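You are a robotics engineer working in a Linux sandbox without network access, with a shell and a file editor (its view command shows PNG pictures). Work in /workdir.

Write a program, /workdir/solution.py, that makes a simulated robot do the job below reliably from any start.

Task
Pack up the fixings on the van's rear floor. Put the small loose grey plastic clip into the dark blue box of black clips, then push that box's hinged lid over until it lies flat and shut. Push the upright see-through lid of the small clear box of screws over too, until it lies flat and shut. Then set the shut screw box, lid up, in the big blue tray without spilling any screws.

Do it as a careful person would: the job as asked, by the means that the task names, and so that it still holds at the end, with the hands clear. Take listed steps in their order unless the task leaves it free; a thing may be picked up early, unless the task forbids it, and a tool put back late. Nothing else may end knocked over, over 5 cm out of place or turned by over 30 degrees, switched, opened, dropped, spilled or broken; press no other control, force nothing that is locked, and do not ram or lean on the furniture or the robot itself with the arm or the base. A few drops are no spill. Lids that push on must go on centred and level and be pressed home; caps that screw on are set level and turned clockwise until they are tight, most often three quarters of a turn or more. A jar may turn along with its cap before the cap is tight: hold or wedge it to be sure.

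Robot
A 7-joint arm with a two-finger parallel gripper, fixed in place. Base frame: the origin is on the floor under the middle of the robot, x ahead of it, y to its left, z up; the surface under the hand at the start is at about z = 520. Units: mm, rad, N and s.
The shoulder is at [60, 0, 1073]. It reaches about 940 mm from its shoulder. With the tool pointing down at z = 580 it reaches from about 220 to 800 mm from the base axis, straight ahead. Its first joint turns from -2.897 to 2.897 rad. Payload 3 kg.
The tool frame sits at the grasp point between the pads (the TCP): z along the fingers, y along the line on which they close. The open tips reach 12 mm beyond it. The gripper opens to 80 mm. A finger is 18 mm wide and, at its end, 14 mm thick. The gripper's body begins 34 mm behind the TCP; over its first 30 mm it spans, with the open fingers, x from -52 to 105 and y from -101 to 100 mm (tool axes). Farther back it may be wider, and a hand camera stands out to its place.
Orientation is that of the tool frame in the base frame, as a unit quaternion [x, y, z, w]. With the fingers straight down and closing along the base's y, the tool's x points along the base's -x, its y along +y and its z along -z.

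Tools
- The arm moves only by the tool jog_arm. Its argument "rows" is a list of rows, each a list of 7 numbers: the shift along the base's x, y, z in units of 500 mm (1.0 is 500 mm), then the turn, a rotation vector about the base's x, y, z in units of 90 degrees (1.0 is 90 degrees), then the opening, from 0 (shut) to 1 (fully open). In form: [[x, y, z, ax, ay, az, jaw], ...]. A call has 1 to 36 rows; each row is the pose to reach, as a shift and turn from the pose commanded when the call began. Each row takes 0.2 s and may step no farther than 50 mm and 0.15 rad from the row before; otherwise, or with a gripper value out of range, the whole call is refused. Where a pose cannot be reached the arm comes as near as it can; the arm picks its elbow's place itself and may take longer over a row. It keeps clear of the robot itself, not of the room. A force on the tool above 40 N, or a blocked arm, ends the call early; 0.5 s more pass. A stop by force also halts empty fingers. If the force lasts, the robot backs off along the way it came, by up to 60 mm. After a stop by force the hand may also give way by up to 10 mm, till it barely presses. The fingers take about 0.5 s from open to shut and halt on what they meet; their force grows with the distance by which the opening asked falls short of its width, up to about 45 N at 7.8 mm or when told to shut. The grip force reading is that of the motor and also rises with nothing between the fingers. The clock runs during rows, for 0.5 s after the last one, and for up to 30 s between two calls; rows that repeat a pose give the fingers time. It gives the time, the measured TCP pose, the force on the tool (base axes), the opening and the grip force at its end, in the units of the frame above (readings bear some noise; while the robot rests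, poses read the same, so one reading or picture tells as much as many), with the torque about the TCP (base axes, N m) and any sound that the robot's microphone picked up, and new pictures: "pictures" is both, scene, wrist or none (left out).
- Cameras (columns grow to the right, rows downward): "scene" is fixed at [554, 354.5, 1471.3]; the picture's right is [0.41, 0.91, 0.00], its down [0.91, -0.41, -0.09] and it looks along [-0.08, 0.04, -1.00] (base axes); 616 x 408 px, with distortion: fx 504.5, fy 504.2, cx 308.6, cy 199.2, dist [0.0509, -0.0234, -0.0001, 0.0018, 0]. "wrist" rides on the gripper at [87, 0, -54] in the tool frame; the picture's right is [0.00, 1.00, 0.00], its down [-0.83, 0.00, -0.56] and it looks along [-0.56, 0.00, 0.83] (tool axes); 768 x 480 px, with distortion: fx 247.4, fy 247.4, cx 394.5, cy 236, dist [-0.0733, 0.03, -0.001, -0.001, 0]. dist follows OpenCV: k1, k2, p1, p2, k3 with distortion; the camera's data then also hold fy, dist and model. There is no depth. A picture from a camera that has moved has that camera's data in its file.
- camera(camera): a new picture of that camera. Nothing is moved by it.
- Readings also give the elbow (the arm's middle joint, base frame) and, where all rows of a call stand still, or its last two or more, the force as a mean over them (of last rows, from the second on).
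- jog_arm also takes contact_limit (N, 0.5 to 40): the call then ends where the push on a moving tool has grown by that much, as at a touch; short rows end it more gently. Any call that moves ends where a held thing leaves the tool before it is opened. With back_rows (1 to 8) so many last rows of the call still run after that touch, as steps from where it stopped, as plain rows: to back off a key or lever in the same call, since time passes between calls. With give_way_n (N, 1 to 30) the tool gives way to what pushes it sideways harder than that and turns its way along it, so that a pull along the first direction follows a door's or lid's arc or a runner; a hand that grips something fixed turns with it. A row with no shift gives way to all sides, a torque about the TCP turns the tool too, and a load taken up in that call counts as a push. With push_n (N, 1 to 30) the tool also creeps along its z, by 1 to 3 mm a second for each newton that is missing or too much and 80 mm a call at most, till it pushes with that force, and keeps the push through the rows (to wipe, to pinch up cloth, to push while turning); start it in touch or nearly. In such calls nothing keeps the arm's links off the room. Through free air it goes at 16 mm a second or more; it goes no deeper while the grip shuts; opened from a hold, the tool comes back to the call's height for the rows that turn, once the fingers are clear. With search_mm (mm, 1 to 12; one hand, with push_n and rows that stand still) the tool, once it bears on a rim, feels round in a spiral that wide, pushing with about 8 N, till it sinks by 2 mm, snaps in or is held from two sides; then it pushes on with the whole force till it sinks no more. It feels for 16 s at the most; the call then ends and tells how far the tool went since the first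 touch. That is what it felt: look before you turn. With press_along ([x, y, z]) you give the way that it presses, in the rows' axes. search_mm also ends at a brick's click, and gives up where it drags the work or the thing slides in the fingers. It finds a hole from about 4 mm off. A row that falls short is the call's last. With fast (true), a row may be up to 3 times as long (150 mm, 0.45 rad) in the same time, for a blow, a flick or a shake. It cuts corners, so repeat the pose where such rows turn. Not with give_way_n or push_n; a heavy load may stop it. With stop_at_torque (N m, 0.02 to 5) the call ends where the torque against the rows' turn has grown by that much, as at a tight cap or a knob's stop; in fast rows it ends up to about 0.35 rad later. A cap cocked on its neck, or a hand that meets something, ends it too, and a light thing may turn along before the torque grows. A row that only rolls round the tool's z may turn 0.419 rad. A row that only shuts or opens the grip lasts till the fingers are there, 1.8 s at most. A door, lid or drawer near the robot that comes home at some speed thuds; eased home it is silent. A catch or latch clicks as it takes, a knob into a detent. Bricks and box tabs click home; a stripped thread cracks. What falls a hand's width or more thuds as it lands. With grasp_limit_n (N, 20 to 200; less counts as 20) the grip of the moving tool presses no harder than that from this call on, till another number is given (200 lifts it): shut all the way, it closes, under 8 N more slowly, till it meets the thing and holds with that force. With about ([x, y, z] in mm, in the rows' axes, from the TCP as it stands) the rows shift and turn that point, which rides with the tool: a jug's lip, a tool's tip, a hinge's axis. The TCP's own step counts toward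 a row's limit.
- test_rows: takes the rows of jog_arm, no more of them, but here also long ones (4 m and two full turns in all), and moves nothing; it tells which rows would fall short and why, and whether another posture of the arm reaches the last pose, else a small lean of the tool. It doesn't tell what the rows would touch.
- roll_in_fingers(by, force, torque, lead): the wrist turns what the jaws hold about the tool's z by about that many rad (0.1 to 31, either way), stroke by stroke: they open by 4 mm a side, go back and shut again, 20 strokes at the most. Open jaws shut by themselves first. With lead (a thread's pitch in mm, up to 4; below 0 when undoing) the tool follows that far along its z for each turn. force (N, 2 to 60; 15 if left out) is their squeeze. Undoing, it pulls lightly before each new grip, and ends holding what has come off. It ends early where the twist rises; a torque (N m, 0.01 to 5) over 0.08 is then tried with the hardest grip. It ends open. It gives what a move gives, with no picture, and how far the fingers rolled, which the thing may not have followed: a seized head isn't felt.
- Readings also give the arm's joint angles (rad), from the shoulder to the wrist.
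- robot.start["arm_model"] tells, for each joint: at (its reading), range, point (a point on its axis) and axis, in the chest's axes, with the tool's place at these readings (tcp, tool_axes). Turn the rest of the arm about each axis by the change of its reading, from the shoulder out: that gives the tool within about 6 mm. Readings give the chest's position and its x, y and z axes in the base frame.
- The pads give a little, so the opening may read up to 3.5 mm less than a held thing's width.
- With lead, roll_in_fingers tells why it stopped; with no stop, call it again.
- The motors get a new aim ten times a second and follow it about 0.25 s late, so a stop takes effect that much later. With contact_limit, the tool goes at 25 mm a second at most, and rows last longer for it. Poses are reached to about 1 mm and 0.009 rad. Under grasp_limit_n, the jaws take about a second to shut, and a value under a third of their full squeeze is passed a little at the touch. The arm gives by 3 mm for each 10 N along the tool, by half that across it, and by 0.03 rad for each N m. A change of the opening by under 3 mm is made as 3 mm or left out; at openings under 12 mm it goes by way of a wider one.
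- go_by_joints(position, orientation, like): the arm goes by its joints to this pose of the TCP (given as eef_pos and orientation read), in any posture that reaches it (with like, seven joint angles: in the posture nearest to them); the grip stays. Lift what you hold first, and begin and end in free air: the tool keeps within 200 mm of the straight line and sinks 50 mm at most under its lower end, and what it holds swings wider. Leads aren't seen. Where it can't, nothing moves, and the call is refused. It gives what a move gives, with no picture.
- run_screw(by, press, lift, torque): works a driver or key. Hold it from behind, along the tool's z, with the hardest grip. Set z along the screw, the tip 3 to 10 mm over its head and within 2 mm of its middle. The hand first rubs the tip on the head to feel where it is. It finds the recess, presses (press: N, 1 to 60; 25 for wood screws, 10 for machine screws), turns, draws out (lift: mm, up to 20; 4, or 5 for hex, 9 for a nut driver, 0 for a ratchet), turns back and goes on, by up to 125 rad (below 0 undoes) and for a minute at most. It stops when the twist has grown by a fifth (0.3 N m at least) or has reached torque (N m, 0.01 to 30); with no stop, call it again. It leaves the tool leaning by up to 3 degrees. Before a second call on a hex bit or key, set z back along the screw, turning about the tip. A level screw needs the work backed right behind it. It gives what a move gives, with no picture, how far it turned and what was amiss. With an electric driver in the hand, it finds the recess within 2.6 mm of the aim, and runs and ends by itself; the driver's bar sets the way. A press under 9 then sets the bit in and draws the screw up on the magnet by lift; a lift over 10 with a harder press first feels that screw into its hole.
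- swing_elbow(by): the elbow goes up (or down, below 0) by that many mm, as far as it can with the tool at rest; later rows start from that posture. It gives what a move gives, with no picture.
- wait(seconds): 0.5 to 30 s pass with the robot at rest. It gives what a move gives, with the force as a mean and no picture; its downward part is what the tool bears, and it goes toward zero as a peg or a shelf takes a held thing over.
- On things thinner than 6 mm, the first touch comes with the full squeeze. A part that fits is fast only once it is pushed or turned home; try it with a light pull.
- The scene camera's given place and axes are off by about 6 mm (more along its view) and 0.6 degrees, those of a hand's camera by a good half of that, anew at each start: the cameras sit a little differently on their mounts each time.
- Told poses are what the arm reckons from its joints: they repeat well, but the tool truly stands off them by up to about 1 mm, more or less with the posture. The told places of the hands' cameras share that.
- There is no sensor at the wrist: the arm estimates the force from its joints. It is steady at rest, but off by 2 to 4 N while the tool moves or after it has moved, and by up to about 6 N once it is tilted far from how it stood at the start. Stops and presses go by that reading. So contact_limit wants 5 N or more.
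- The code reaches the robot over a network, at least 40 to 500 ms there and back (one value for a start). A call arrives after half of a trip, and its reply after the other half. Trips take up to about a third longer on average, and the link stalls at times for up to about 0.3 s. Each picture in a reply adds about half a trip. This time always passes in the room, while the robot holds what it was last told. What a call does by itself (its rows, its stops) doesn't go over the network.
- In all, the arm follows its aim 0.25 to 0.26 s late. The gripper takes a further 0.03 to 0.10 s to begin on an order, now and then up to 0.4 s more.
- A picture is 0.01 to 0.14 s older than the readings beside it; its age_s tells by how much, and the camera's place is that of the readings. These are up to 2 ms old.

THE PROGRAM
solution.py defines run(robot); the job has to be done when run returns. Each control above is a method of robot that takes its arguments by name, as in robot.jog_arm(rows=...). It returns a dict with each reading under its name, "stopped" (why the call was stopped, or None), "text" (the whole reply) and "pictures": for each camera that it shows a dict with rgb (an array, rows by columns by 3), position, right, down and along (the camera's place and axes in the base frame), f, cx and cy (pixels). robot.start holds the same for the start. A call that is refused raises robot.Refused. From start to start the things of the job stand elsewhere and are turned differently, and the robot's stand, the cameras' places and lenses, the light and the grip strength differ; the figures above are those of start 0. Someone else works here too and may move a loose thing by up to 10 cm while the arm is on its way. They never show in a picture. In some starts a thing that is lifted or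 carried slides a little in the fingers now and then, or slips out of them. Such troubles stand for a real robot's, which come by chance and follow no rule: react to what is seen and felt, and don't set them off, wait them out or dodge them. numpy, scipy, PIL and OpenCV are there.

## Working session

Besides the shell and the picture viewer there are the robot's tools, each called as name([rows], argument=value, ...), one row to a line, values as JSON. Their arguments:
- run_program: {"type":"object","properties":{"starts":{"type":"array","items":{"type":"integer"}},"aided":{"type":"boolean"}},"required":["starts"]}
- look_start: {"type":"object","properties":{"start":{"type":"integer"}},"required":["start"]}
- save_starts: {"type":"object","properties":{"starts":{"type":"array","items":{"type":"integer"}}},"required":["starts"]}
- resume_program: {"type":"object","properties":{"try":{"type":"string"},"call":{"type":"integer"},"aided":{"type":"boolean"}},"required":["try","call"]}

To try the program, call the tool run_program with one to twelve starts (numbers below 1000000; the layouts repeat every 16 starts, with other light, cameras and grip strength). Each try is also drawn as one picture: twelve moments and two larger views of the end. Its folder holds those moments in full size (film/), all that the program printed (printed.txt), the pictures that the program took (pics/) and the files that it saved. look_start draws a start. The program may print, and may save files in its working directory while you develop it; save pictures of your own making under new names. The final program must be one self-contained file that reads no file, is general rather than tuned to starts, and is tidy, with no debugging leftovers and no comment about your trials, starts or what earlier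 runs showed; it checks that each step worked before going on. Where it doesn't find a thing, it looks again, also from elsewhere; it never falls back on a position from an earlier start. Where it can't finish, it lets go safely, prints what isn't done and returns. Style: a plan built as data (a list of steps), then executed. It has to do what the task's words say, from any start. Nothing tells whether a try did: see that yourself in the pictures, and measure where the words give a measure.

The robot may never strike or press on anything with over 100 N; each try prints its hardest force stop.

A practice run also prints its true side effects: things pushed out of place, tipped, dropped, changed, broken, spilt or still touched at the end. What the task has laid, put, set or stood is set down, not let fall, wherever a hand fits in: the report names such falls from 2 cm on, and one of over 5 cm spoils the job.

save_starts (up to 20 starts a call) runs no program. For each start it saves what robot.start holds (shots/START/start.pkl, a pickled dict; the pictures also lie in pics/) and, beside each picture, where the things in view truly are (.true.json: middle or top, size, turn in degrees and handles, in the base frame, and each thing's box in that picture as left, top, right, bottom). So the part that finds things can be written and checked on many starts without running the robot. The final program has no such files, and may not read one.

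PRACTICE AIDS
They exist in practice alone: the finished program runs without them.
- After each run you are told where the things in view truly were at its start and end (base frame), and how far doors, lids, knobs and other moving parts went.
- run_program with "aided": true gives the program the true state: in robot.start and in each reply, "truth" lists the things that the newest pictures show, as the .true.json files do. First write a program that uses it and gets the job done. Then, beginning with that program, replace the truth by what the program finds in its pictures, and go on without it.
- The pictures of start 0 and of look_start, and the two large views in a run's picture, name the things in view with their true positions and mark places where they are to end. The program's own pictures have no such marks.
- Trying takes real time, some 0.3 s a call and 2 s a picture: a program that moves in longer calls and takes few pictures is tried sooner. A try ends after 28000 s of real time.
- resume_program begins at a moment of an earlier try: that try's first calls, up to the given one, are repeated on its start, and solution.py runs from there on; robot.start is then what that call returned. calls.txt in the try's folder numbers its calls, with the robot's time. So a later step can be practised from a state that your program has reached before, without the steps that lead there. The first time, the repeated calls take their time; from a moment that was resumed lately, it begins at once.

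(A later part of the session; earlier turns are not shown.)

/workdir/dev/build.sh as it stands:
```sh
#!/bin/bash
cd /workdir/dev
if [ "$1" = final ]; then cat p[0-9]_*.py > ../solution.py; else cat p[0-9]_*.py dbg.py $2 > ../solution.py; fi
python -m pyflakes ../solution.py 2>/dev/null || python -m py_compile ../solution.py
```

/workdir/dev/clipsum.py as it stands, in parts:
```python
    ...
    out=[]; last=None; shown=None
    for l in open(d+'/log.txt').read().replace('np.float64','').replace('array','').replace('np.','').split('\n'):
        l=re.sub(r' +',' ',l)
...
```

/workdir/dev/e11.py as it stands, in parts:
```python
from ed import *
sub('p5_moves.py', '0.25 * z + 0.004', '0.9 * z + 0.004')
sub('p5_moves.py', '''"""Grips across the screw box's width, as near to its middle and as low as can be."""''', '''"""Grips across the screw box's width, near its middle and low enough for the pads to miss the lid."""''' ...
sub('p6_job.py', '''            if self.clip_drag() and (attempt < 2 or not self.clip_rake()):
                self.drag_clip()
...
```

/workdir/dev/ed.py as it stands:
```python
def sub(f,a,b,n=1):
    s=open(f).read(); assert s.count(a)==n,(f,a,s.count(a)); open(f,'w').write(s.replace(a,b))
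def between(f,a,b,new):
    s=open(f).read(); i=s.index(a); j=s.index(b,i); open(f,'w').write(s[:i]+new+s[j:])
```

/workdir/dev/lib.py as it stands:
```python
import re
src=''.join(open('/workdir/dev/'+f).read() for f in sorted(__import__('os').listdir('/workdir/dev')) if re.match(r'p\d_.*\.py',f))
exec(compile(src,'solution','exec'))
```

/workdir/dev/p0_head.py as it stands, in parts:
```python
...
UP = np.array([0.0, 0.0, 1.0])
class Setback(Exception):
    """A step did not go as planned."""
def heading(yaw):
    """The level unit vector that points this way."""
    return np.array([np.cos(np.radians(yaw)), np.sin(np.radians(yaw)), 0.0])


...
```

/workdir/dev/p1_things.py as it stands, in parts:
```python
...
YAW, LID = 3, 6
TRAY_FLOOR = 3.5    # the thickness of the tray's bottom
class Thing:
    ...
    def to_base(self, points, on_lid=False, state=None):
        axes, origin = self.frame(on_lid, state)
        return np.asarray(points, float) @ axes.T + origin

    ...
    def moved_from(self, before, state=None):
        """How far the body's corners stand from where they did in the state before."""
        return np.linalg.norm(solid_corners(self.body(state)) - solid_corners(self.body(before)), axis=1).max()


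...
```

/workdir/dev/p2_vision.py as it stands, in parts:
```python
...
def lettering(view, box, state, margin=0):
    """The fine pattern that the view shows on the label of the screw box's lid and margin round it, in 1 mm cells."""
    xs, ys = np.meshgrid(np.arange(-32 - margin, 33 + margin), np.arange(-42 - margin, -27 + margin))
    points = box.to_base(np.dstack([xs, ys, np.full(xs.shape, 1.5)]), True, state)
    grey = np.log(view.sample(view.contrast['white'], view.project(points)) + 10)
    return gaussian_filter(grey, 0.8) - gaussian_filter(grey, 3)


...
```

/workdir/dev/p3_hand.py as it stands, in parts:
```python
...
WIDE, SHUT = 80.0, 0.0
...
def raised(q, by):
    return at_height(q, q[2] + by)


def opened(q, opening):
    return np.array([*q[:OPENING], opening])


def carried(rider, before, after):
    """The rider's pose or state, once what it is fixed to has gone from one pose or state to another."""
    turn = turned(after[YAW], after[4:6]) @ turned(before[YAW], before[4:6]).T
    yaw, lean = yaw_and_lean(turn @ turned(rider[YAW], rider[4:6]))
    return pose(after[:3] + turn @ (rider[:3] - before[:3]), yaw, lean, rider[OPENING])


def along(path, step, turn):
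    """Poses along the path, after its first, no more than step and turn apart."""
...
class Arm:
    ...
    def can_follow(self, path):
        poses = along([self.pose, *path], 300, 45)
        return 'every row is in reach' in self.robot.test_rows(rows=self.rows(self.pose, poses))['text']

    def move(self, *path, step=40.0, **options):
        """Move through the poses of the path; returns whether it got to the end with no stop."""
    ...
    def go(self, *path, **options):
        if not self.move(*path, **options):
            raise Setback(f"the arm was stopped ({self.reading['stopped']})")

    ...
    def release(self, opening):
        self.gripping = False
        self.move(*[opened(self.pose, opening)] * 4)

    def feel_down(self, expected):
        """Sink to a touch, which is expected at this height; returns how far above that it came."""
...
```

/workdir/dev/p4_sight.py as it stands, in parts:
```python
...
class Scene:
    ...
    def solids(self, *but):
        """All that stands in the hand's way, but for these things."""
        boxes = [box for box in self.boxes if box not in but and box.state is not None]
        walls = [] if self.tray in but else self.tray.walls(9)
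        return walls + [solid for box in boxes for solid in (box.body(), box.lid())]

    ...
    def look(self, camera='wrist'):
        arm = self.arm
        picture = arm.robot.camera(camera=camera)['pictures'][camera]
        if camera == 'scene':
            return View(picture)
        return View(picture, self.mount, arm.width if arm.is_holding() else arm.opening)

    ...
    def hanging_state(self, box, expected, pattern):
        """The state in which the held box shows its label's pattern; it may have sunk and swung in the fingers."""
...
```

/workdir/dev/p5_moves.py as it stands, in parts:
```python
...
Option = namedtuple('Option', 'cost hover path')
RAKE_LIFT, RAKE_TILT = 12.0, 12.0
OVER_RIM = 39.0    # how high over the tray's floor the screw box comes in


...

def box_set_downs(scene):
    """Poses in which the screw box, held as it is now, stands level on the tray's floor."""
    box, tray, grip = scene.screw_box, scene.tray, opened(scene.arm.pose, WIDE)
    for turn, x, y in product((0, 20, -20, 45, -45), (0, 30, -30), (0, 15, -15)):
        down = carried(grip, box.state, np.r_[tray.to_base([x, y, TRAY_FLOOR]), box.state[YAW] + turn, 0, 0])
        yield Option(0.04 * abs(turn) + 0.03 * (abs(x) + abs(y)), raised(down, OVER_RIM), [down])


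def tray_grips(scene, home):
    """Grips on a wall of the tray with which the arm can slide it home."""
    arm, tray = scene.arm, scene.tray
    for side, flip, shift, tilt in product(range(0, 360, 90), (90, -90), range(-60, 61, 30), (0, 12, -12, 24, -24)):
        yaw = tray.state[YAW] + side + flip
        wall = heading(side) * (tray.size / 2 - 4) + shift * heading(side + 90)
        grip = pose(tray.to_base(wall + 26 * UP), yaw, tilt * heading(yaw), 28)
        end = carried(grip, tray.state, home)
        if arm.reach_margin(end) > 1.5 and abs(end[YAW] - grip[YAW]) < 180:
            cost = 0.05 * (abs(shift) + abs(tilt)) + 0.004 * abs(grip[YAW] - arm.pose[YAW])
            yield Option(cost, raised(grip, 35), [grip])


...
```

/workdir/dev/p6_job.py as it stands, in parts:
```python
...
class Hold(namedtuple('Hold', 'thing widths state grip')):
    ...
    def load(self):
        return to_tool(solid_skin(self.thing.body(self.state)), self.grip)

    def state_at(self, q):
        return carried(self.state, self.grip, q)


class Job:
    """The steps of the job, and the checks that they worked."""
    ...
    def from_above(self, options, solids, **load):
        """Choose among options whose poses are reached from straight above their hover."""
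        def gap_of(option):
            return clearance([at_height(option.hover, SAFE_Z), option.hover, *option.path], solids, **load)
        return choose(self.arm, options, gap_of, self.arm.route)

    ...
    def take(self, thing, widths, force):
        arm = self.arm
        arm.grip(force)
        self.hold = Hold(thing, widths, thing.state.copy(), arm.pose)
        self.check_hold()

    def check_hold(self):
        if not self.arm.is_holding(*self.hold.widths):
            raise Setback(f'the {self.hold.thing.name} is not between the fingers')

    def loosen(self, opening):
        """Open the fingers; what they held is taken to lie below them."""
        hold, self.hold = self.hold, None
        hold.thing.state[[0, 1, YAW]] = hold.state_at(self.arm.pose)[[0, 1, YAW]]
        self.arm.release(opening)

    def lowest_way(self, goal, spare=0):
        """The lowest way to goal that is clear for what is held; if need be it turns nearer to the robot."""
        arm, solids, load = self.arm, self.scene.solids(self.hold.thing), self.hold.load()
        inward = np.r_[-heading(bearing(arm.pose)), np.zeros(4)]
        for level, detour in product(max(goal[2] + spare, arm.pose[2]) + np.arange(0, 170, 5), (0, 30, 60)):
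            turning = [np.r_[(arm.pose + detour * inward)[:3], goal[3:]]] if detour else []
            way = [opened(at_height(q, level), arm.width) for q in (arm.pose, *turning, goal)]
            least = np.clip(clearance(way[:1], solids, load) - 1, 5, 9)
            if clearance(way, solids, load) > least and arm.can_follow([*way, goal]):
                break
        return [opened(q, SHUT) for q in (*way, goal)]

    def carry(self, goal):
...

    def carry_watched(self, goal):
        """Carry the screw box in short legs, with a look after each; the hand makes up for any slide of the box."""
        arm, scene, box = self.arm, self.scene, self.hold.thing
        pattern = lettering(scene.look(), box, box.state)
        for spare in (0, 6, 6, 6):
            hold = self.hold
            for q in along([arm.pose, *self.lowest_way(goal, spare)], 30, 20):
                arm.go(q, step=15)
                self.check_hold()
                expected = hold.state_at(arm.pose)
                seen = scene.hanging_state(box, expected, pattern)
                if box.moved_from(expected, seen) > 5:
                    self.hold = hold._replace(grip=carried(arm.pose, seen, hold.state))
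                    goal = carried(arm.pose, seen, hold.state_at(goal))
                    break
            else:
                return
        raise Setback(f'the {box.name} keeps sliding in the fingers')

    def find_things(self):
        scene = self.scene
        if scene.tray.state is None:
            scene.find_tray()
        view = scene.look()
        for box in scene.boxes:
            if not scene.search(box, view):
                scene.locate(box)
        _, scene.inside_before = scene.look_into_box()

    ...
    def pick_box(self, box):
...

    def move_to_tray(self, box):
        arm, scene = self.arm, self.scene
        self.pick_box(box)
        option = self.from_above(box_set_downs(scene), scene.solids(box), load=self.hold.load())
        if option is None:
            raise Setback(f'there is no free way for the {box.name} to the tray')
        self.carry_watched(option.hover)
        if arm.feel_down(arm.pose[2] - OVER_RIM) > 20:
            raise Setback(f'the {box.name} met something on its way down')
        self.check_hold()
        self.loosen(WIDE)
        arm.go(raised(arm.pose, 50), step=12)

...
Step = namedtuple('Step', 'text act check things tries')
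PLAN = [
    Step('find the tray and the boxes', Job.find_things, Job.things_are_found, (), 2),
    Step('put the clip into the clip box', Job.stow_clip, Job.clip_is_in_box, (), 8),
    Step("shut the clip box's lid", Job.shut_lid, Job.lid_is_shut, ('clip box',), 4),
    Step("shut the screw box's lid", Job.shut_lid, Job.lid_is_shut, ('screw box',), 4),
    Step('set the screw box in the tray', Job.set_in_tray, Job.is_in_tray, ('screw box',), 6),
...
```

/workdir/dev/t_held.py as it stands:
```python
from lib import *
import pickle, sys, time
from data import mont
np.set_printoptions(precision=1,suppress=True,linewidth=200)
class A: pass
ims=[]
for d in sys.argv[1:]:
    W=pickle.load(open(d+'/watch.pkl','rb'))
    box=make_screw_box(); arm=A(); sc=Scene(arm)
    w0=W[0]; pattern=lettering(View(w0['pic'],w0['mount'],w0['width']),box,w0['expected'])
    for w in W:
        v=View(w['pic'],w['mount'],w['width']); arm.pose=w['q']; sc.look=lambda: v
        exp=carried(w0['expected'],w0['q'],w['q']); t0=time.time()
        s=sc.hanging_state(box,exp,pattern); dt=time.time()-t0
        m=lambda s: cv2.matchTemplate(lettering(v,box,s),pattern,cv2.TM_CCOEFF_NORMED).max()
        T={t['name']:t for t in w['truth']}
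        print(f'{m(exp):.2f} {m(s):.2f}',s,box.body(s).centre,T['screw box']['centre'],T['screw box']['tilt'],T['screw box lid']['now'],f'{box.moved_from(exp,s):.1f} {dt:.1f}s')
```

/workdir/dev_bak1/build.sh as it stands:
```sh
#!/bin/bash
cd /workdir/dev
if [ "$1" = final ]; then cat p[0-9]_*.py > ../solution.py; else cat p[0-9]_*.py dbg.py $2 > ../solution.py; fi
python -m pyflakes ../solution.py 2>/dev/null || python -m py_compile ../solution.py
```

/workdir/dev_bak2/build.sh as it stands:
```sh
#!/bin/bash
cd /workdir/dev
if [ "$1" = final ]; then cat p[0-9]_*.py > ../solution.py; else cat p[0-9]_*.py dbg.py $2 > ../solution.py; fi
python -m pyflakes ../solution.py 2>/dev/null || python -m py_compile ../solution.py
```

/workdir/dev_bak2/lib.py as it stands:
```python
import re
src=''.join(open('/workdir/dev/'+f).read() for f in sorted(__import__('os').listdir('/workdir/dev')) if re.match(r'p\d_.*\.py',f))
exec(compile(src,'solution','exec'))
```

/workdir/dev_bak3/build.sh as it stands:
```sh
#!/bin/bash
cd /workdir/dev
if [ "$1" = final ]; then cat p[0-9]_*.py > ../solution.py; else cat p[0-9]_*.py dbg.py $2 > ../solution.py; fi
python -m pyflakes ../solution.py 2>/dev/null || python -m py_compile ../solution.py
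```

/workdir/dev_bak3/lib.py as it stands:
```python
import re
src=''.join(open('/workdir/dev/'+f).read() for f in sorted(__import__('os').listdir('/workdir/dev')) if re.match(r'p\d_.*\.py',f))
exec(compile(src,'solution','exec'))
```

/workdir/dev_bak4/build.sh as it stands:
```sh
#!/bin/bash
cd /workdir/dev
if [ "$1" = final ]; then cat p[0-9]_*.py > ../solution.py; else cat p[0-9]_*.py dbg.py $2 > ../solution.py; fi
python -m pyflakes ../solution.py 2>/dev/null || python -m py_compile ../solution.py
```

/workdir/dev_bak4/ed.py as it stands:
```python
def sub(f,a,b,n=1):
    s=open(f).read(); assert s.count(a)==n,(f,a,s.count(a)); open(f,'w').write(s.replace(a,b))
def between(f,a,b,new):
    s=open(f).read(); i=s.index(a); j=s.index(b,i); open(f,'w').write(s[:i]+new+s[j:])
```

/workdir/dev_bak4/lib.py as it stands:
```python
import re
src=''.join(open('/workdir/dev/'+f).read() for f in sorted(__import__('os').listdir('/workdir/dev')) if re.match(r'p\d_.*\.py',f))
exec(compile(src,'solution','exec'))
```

```bash
cd /workdir/dev; for s in 37 38 39 40 52 65; do echo -n "$s: "; python t_held.py ../runs/039_start$s | awk '{printf "%s/%s ", $2, $(NF-1)}'; echo; grep -c "Setback" ../runs/039_start$s/log.txt; grep "TRUTH curtain" ../runs/039_start$s/log.txt | tail -1; done; cat inbox.py
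```

```text
37: 1.00/0.0 0.97/0.0 0.96/0.0 0.93/2.2 0.91/2.2 0.94/0.0 0.96/2.4 0.88/1.0 0.84/1.0 0.87/2.2 
0
      TRUTH curtain clip ([670.0, 347.0, 529.0], 140.0, 9)
38: 1.00/0.0 0.93/2.2 0.99/0.0 0.91/2.2 0.97/0.0 0.85/1.0 0.94/1.0 0.93/0.0 0.87/0.0 0.85/1.0 
0
      TRUTH curtain clip ([690.0, 300.0, 528.0], 17.0, 12)
39: 1.00/0.0 0.95/1.0 0.92/0.0 0.95/0.0 0.93/0.0 0.94/1.0 0.94/1.0 0.92/0.0 0.90/1.0 0.88/1.0 
0
      TRUTH curtain clip ([653.0, 345.0, 528.0], 54.0, 12)
40: 1.00/0.0 0.90/2.2 0.93/0.0 0.95/1.0 0.95/0.0 0.89/1.0 0.94/1.0 0.88/1.0 0.88/1.0 0.88/1.0 
0
      TRUTH curtain clip ([653.0, 345.0, 527.0], 56.0, 0)
52: 1.00/0.0 0.94/0.0 0.94/1.0 0.96/0.0 0.95/1.0 0.93/0.0 0.96/0.0 0.89/2.9 0.88/1.0 0.80/1.4 0.90/0.0 
0
      TRUTH curtain clip ([716.0, 279.0, 531.0], 161.0, 90)
65: 1.00/0.0 0.98/0.0 0.99/0.0 0.94/0.0 0.95/0.0 0.97/0.0 0.92/0.0 0.95/0.0 0.96/0.0 0.96/0.0 
0
      TRUTH curtain clip ([697.0, -110.0, 527.0], -115.0, 163)
# montage: the last view into the clip box, and the last film frame, for each try of the given runs
from data import *
from fake import *
import sys
ims=[]
for d in sorted(sum((glob.glob(f'/workdir/runs/{r}_start*') for r in sys.argv[1:]),[]),key=lambda d:int(d.split('start')[1])):
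    s=int(d.split('start')[1]); k=s%16; n='B' if k==1 else 'C' if k in (2,6,10,14) else 'D' if k==4 else 'A'
    box=world(n).scene.clip_box; best=None
    want=box.state[:3]-20*heading(box.state[3]+90)
    for f in sorted(glob.glob(d+'/pics/*_wrist.png')):
        c=json.load(open(f[:-4]+'.json'))
        if np.linalg.norm((np.array(c['position'])-want)[:2])<14 and abs(wrap(bearing(c['along'])-box.state[3]-90))<8: best=f
    v=View(load(best[:-4])); (im,),g=v.from_above([v.camera['rgb']],box.to_base(12*UP),62,box.state[3])
    im=cv2.resize((255*(np.clip(im,0,255)/255)**.5).astype(np.uint8)[::-1],None,fx=2,fy=2,interpolation=cv2.INTER_CUBIC)
    cv2.putText(im,f'{s} {best[-13:-10]}',(4,16),0,.55,(255,255,0),2); ims.append(im)
mont(ims,min(6,len(ims)),1.0)
```

```bash
cd /workdir/dev; python - <<'EOF'
from ed import *
f='p6_job.py'
between(f, "    def carry_watched(", "    def find_things", '''    def carry_watched(self, way, pattern):
        """Carry the screw box in short legs, with a look after each; returns whether it got there without sliding."""
        arm, hold = self.arm, self.hold
        for q in along([arm.pose, *way], 30, 20):
            arm.go(q, step=15)
            self.check_hold()
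            expected = hold.state_at(arm.pose)
            seen = self.scene.hanging_state(hold.thing, expected, pattern)
            if hold.thing.moved_from(expected, seen) > 5:
                self.hold = hold._replace(grip=carried(arm.pose, seen, hold.state))
                return False
        return True

''')
sub(f, '''arm.can_follow([*way, goal]):
                break
        return [opened(q, SHUT) for q in (*way, goal)]
''', '''arm.can_follow([*way, goal]):
                return [opened(q, SHUT) for q in (*way, goal)]
        raise Setback(f'there is no free way for the {self.hold.thing.name}')
''')
between(f, "    def move_to_tray(", "        self.check_hold()\n        self.loosen(WIDE)", '''    def bring_over_tray(self, box):
        """Whenever the box slides in the fingers, its way is planned anew, with more room to spare."""
        scene = self.scene
        pattern = lettering(scene.look(), box, box.state)
        for spare in (0, 6, 6, 6):
            option = self.from_above(box_set_downs(scene, self.hold), scene.solids(box), load=self.hold.load())
            if option is None:
                raise Setback(f'the {box.name} cannot be set down in the tray')
            if self.carry_watched(self.lowest_way(option.hover, spare), pattern):
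                return option.path[0]
        raise Setback(f'the {box.name} keeps sliding in the fingers')

    def move_to_tray(self, box):
        arm = self.arm
        self.pick_box(box)
        down = self.bring_over_tray(box)
        if arm.feel_down(down[2]) > 20:
            raise Setback(f'the {box.name} met something on its way down')
''')
between('p5_moves.py', 'def box_set_downs(', 'def tray_grips(', '''def box_set_downs(scene, hold):
    """Poses in which the screw box, held so, stands level on the tray's floor."""
    tray, grip = scene.tray, opened(hold.grip, WIDE)
    for turn, x, y in product((0, 20, -20, 45, -45), (0, 30, -30), (0, 15, -15)):
        down = carried(grip, hold.state, np.r_[tray.to_base([x, y, TRAY_FLOOR]), hold.state[YAW] + turn, 0, 0])
        yield Option(0.04 * abs(turn) + 0.03 * (abs(x) + abs(y)), raised(down, tray.size[2] + 9), [down])


''')
sub('p5_moves.py', "OVER_RIM = 39.0    # how high over the tray's floor the screw box comes in\n", "")
EOF
sed -n '/def lowest_way/,/def find_things/p;/def bring_over/,/def set_in_tray/p' p6_job.py
```

```text
    def lowest_way(self, goal, spare=0):
        """The lowest way to goal that is clear for what is held; if need be it turns nearer to the robot."""
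        arm, solids, load = self.arm, self.scene.solids(self.hold.thing), self.hold.load()
        inward = np.r_[-heading(bearing(arm.pose)), np.zeros(4)]
        for level, detour in product(max(goal[2] + spare, arm.pose[2]) + np.arange(0, 170, 5), (0, 30, 60)):
            turning = [np.r_[(arm.pose + detour * inward)[:3], goal[3:]]] if detour else []
            way = [opened(at_height(q, level), arm.width) for q in (arm.pose, *turning, goal)]
            least = np.clip(clearance(way[:1], solids, load) - 1, 5, 9)
            if clearance(way, solids, load) > least and arm.can_follow([*way, goal]):
                return [opened(q, SHUT) for q in (*way, goal)]
        raise Setback(f'there is no free way for the {self.hold.thing.name}')

    def carry(self, goal):
        self.arm.go(*self.lowest_way(goal), step=15)
        self.check_hold()

    def carry_watched(self, way, pattern):
        """Carry the screw box in short legs, with a look after each; returns whether it got there without sliding."""
        arm, hold = self.arm, self.hold
        for q in along([arm.pose, *way], 30, 20):
            arm.go(q, step=15)
            self.check_hold()
            expected = hold.state_at(arm.pose)
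            seen = self.scene.hanging_state(hold.thing, expected, pattern)
            if hold.thing.moved_from(expected, seen) > 5:
                self.hold = hold._replace(grip=carried(arm.pose, seen, hold.state))
                return False
        return True

    def find_things(self):
    def bring_over_tray(self, box):
        """Whenever the box slides in the fingers, its way is planned anew, with more room to spare."""
        scene = self.scene
        pattern = lettering(scene.look(), box, box.state)
        for spare in (0, 6, 6, 6):
            option = self.from_above(box_set_downs(scene, self.hold), scene.solids(box), load=self.hold.load())
            if option is None:
                raise Setback(f'the {box.name} cannot be set down in the tray')
            if self.carry_watched(self.lowest_way(option.hover, spare), pattern):
                return option.path[0]
        raise Setback(f'the {box.name} keeps sliding in the fingers')

    def move_to_tray(self, box):
        arm = self.arm
        self.pick_box(box)
        down = self.bring_over_tray(box)
        if arm.feel_down(down[2]) > 20:
            raise Setback(f'the {box.name} met something on its way down')
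        self.check_hold()
        self.loosen(WIDE)
        arm.go(raised(arm.pose, 50), step=12)

    def set_in_tray(self, box):
```

```bash
cd /workdir/dev; cat > x_slide.py <<'EOF'

_cw = Job.carry_watched; _n = [0]
def _cw2(self, way, pattern):
    arm = self.arm
    if _n[0] == 0:
        _n[0] = 1
        q = arm.pose
        arm.release(WIDE)
        arm.move(opened(q + np.r_[SLIDE[0] * UP, 0, SLIDE[1] * heading(q[YAW])], WIDE), step=10)
        arm.grip(40)
    return _cw(self, way, pattern)
Job.carry_watched = _cw2
def _skip(job):
    job.latched |= {'screw box', 'clip box'}; job.latch_forces['screw box'] = 22
PLAN[1:4] = [Step('skip', _skip, Job.things_are_found, (), 1)]
SLIDE = (9, 14)
EOF
cd ..; dev/build.sh dbg x_slide.py; grep -n "box_grasps" -B6 runs/039_start52/log.txt | grep -E "^[0-9]+-  [0-9]+ " | tail -3
```

```text
136-  84 t135 jog7  [616.9 520.  699. ] F [-0.2 -1.3  0.1] w 79.9  
137-  85 camera {'camera': 'wrist'}
```

resume_program(try="033_start118", call=77, aided=true)

```text
start 118: the program ran to its end; ended at 252 s after 70 calls; force stops 0; side effects: none; picture: runs/040_start118/film.png
truly, at the start (base frame, mm): curtain clip middle [653.0, 441.0, 523.0], turned -45.0 degrees; clip box middle [700.0, 318.0, 543.0], turned -45.0 degrees; clip box lid middle [745.0, 363.0, 612.0], turned to 110.0 degrees (shut 0.0, open 110.0); screw box lid middle [573.0, 589.0, 585.0], turned to 90.0 degrees (shut 0.0, open 150.0); screw box middle [581.0, 555.0, 535.0], turned 12.0 degrees; bonded parts tray top [438.0, 424.0, 523.0], turned -45.0 degrees; bonded parts tray middle [438.0, 424.0, 535.0], turned -45.0 degrees; screw middle [549.0, 528.0, 545.0], turned -164.0 degrees; screw middle [546.0, 541.0, 545.0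], turned -174.0 degrees; screw middle [543.0, 554.0, 545.0], turned -174.0 degrees; screw middle [541.0, 567.0, 545.0], turned 8.0 degrees; screw middle [540.0, 561.0, 539.0], turned -78.0 degrees; screw middle [573.0, 533.0, 545.0], turned -163.0 degrees; screw middle [567.0, 538.0, 539.0], turned -81.0 degrees; screw middle [570.0, 546.0, 545.0], turned 7.0 degrees; screw middle [567.0, 559.0, 545.0], turned 12.0 degrees
truly, at the end (base frame, mm): clip box middle [700.0, 318.0, 543.0], turned -45.0 degrees; clip box lid middle [699.0, 317.0, 568.0], turned to -0.0 degrees (shut 0.0, open 110.0); screw box lid middle [436.0, 424.0, 556.0], turned to -0.0 degrees (shut 0.0, open 150.0); screw box middle [436.0, 424.0, 539.0], turned 12.0 degrees; bonded parts tray top [438.0, 424.0, 523.0], turned -45.0 degrees; screw middle [426.0, 405.0, 549.0], turned -165.0 degrees; screw middle [452.0, 410.0, 549.0], turned -167.0 degrees; screw middle [421.0, 440.0, 549.0], turned 17.0 degrees; screw middle [445.0, 445.0, 549.0], turned -174.0 degrees; screw middle [404.0, 400.0, 549.0], turned -165.0 degrees; screw middle [397.0, 435.0, 549.0], turned 8.0 degrees; screw middle [475.0, 415.0, 549.0], turned 9.0 degrees; screw middle [468.0, 451.0, 549.0], turned -167.0 degrees; screw middle [431.0, 410.0, 543.0], turned 102.0 degrees; screw middle [454.0, 415.0, 543.0], turned 106.0 degrees; screw middle [476.0, 420.0, 543.0], turned -77.0 degrees
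truly, parts that move: clip box lid turns from 0 (shut) to 110 (open) degrees: 110 at the start, -0 to 110 on the way, -0 at the end; screw box lid turns from 0 (shut) to 150 (open) degrees: 90 at the start, -0 to 90 on the way, -0 at the end; first castor fork turns from 0 (shut) to 360 (open) degrees: -0 at the start, -0 to -0 on the way, -0 at the end; first castor wheel turns from 0 (shut) to 360 (open) degrees: -0 at the start, -0 to -0 on the way, -0 at the end
```

```bash
cd /workdir; sed -n '/choose box_grasps/,$p' runs/040_start118/log.txt | grep -v camera | sed 's/np.float64//g; s/array//g' | cut -c1-170 | head -48
```

```text
    choose box_grasps ((20.0), ([562.2, 551.4, 570. , 192. ,  14.7,   3.1,  80. ]), (8.4), (5.9)) (0.3s)
  16 t176 jog17  [562.5 550.7 584.5] F [-0.5  1.   1.9] w 80.0  
    spot ('screw box', True, ([579.8, 555. , 520. ,  11.9,   0. ,   0. ,   2.5])) (0.1s)
  18 t180 jog12 {'contact': 12} [562.  552.2 536.8] F [0.  0.7 1.2] w 80.0  
  19 t182 jog4 {'grasp_l': 40} [561.9 551.9 536.4] F [0.  1.3 0.4] w 65.9  
    choose box_set_downs (0.0, ([418.4, 420.4, 539.9, 191.9,  14.8,   3. ,  80. ]), (17.4), (141.7)) (0.0s)
  23 t185 jog4  [561.8 552.  536.4] F [-0.8  1.4  0.3] w 80.0  
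  24 t187 jog2  [561.  550.9 542.4] F [-0.5 -0.2  1.1] w 80.0  
  25 t189 jog4 {'grasp_l': 40} [560.9 550.5 542. ] F [-0.3 -0.2  0.7] w 65.9  
  26 t190 jog2  [561.3 550.8 561.1] F [-0.5  0.5 -1.7] w 65.2  
      TRUTH screw box lid 9.2
    hanging_state (([578.2, 553.8, 543.7,  12.3,  -3.3,  -0.6,   2.5]), ([580.1, 555.2, 526.9,  12.3,   0.6,   0.2,   2.5]), (20.5)) (0.3s)
    choose box_set_downs (0.0, ([417.8, 419.3, 557.9, 191.9,  10.9,   2.2,  80. ]), (32.4), (157.7)) (0.0s)
  30 t193 jog2  [561.3 551.  581.1] F [-1.3  0.4 -1.8] w 65.2  
      TRUTH screw box ([579.0, 555.0, 555.0], 12.0, 0)
    hanging_state (([580. , 555.4, 546.9,  12.3,   0.5,   0.2,   2.5]), ([580. , 555.4, 546.9,  12.3,   0.5,   0.2,   2.5]), (0.0)) (0.3s)
  32 t196 jog2  [561.4 551.2 602.8] F [-0.9  0.4 -2.2] w 65.2  
      TRUTH screw box ([579.0, 555.0, 577.0], 12.0, 0)
    hanging_state (([580.1, 555.6, 568.6,  12.3,   0.5,   0.2,   2.5]), ([579.4, 554.5, 568.6,  12.3,   0.5,   0.2,   2.5]), (1.4)) (0.3s)
  34 t198 jog2  [540.3 531.7 603.4] F [ 0.8  0.9 -2.6] w 65.2  
      TRUTH screw box ([559.0, 536.0, 577.0], 12.0, 0)
    hanging_state (([559.1, 536.1, 569.2,  12.3,   0.6,   0.2,   2.5]), ([559.1, 536.1, 569.2,  12.3,   0.6,   0.2,   2.5]), (0.0)) (0.3s)
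  36 t200 jog2  [521.4 513.4 603.3] F [ 1.1 -0.7 -1.1] w 65.2  
      TRUTH screw box ([539.0, 517.0, 577.0], 12.0, 0)
    hanging_state (([540.1, 517.7, 569. ,  12.1,   0.4,  -0. ,   2.5]), ([540.1, 517.7, 569. ,  12.1,   0.4,  -0. ,   2.5]), (0.0)) (0.4s)
  38 t202 jog2  [499.5 495.  602.8] F [-0.4  0.4 -1.6] w 65.2  
      TRUTH screw box ([518.0, 499.0, 577.0], 12.0, 0)
      TRUTH screw box ([517.0, 498.0, 576.0], 12.0, 0)
    hanging_state (([518.2, 499.3, 568.5,  12.1,   0.4,  -0. ,   2.5]), ([516.4, 497.9, 566.5,  12.1,   0.4,  -0. ,   2.5]), (3.0)) (0.3s)
  40 t204 jog2  [478.9 475.3 602.4] F [-1.1  0.4 -0.9] w 65.2  
      TRUTH screw box ([497.0, 479.0, 576.0], 12.0, 0)
    hanging_state (([497.6, 479.6, 568.1,  12.1,   0.4,  -0. ,   2.5]), ([497.6, 479.6, 568.1,  12.1,   0.4,  -0. ,   2.5]), (0.0)) (0.3s)
  42 t206 jog2  [458.8 457.  603.9] F [-0.1  0.3 -0.3] w 65.2  
      TRUTH screw box ([477.0, 461.0, 578.0], 12.0, 0)
    hanging_state (([477.3, 461.4, 569.6,  11.8,   0.1,   0.3,   2.5]), ([476.4, 461.2, 567.6,  11.8,   0.1,   0.3,   2.5]), (2.2)) (0.4s)
  44 t209 jog2  [438.6 437.6 602.7] F [-0.5  0.2  0.4] w 65.2  
      TRUTH screw box ([456.0, 442.0, 576.0], 12.0, 1)
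    hanging_state (([457. , 441.8, 568.3,  11.8,  -0.1,   0.1,   2.5]), ([456. , 441.6, 566.3,  11.8,  -0.1,   0.1,   2.5]), (2.2)) (0.4s)
  46 t211 jog2  [417.7 419.9 602.3] F [-0.8  1.4 -0.2] w 65.2  
      TRUTH screw box ([436.0, 424.0, 576.0], 12.0, 1)
    hanging_state (([436.3, 424.1, 568. ,  12.2,   0.3,  -0.2,   2.5]), ([436.5, 423.1, 568. ,  12.2,   0.3,  -0.2,   2.5]), (1.0)) (0.4s)
  48 t213 jog1  [418.1 418.9 596.3] F [-1.8  0.6  0.9] w 65.2  
      TRUTH screw box ([436.0, 423.0, 570.0], 12.0, 1)
    hanging_state (([436.4, 423.2, 561.9,  11.8,  -0.2,   0.2,   2.5]), ([436.4, 423.2, 561.9,  11.8,  -0.2,   0.2,   2.5]), (0.0)) (0.4s)
  50 t219 jog22 {'contact': 5} [418.3 419.4 575. ] F [0.8 1.7 1.6] w 65.4  
      TRUTH screw box ([436.0, 423.0, 549.0], 12.0, 1)
  51 t223 jog22 {'contact': 5} [417.7 420.  565.4] F [-0.2  1.   2. ] w 65.5 stopped in row 14: TOUCH 
      TRUTH screw box ([436.0, 424.0, 539.0], 12.0, 0)
```

```bash
cd /workdir; dev/build.sh final; cd dev; python lint.py; awk 'length>120{print FILENAME": "FNR}' ../solution.py; wc -l ../solution.py; md5sum ../solution.py; rm -rf ../dev_bak5; mkdir ../dev_bak5; cp p?_*.py ../dev_bak5/; grep -n "moved_with\|OVER_RIM\|HELD_SPREAD\|\.load[^(]" ../solution.py
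```

```text
unused def run
undefined set()
1501 ../solution.py
33d5c1b3214de2be33b902729845f522  ../solution.py
```

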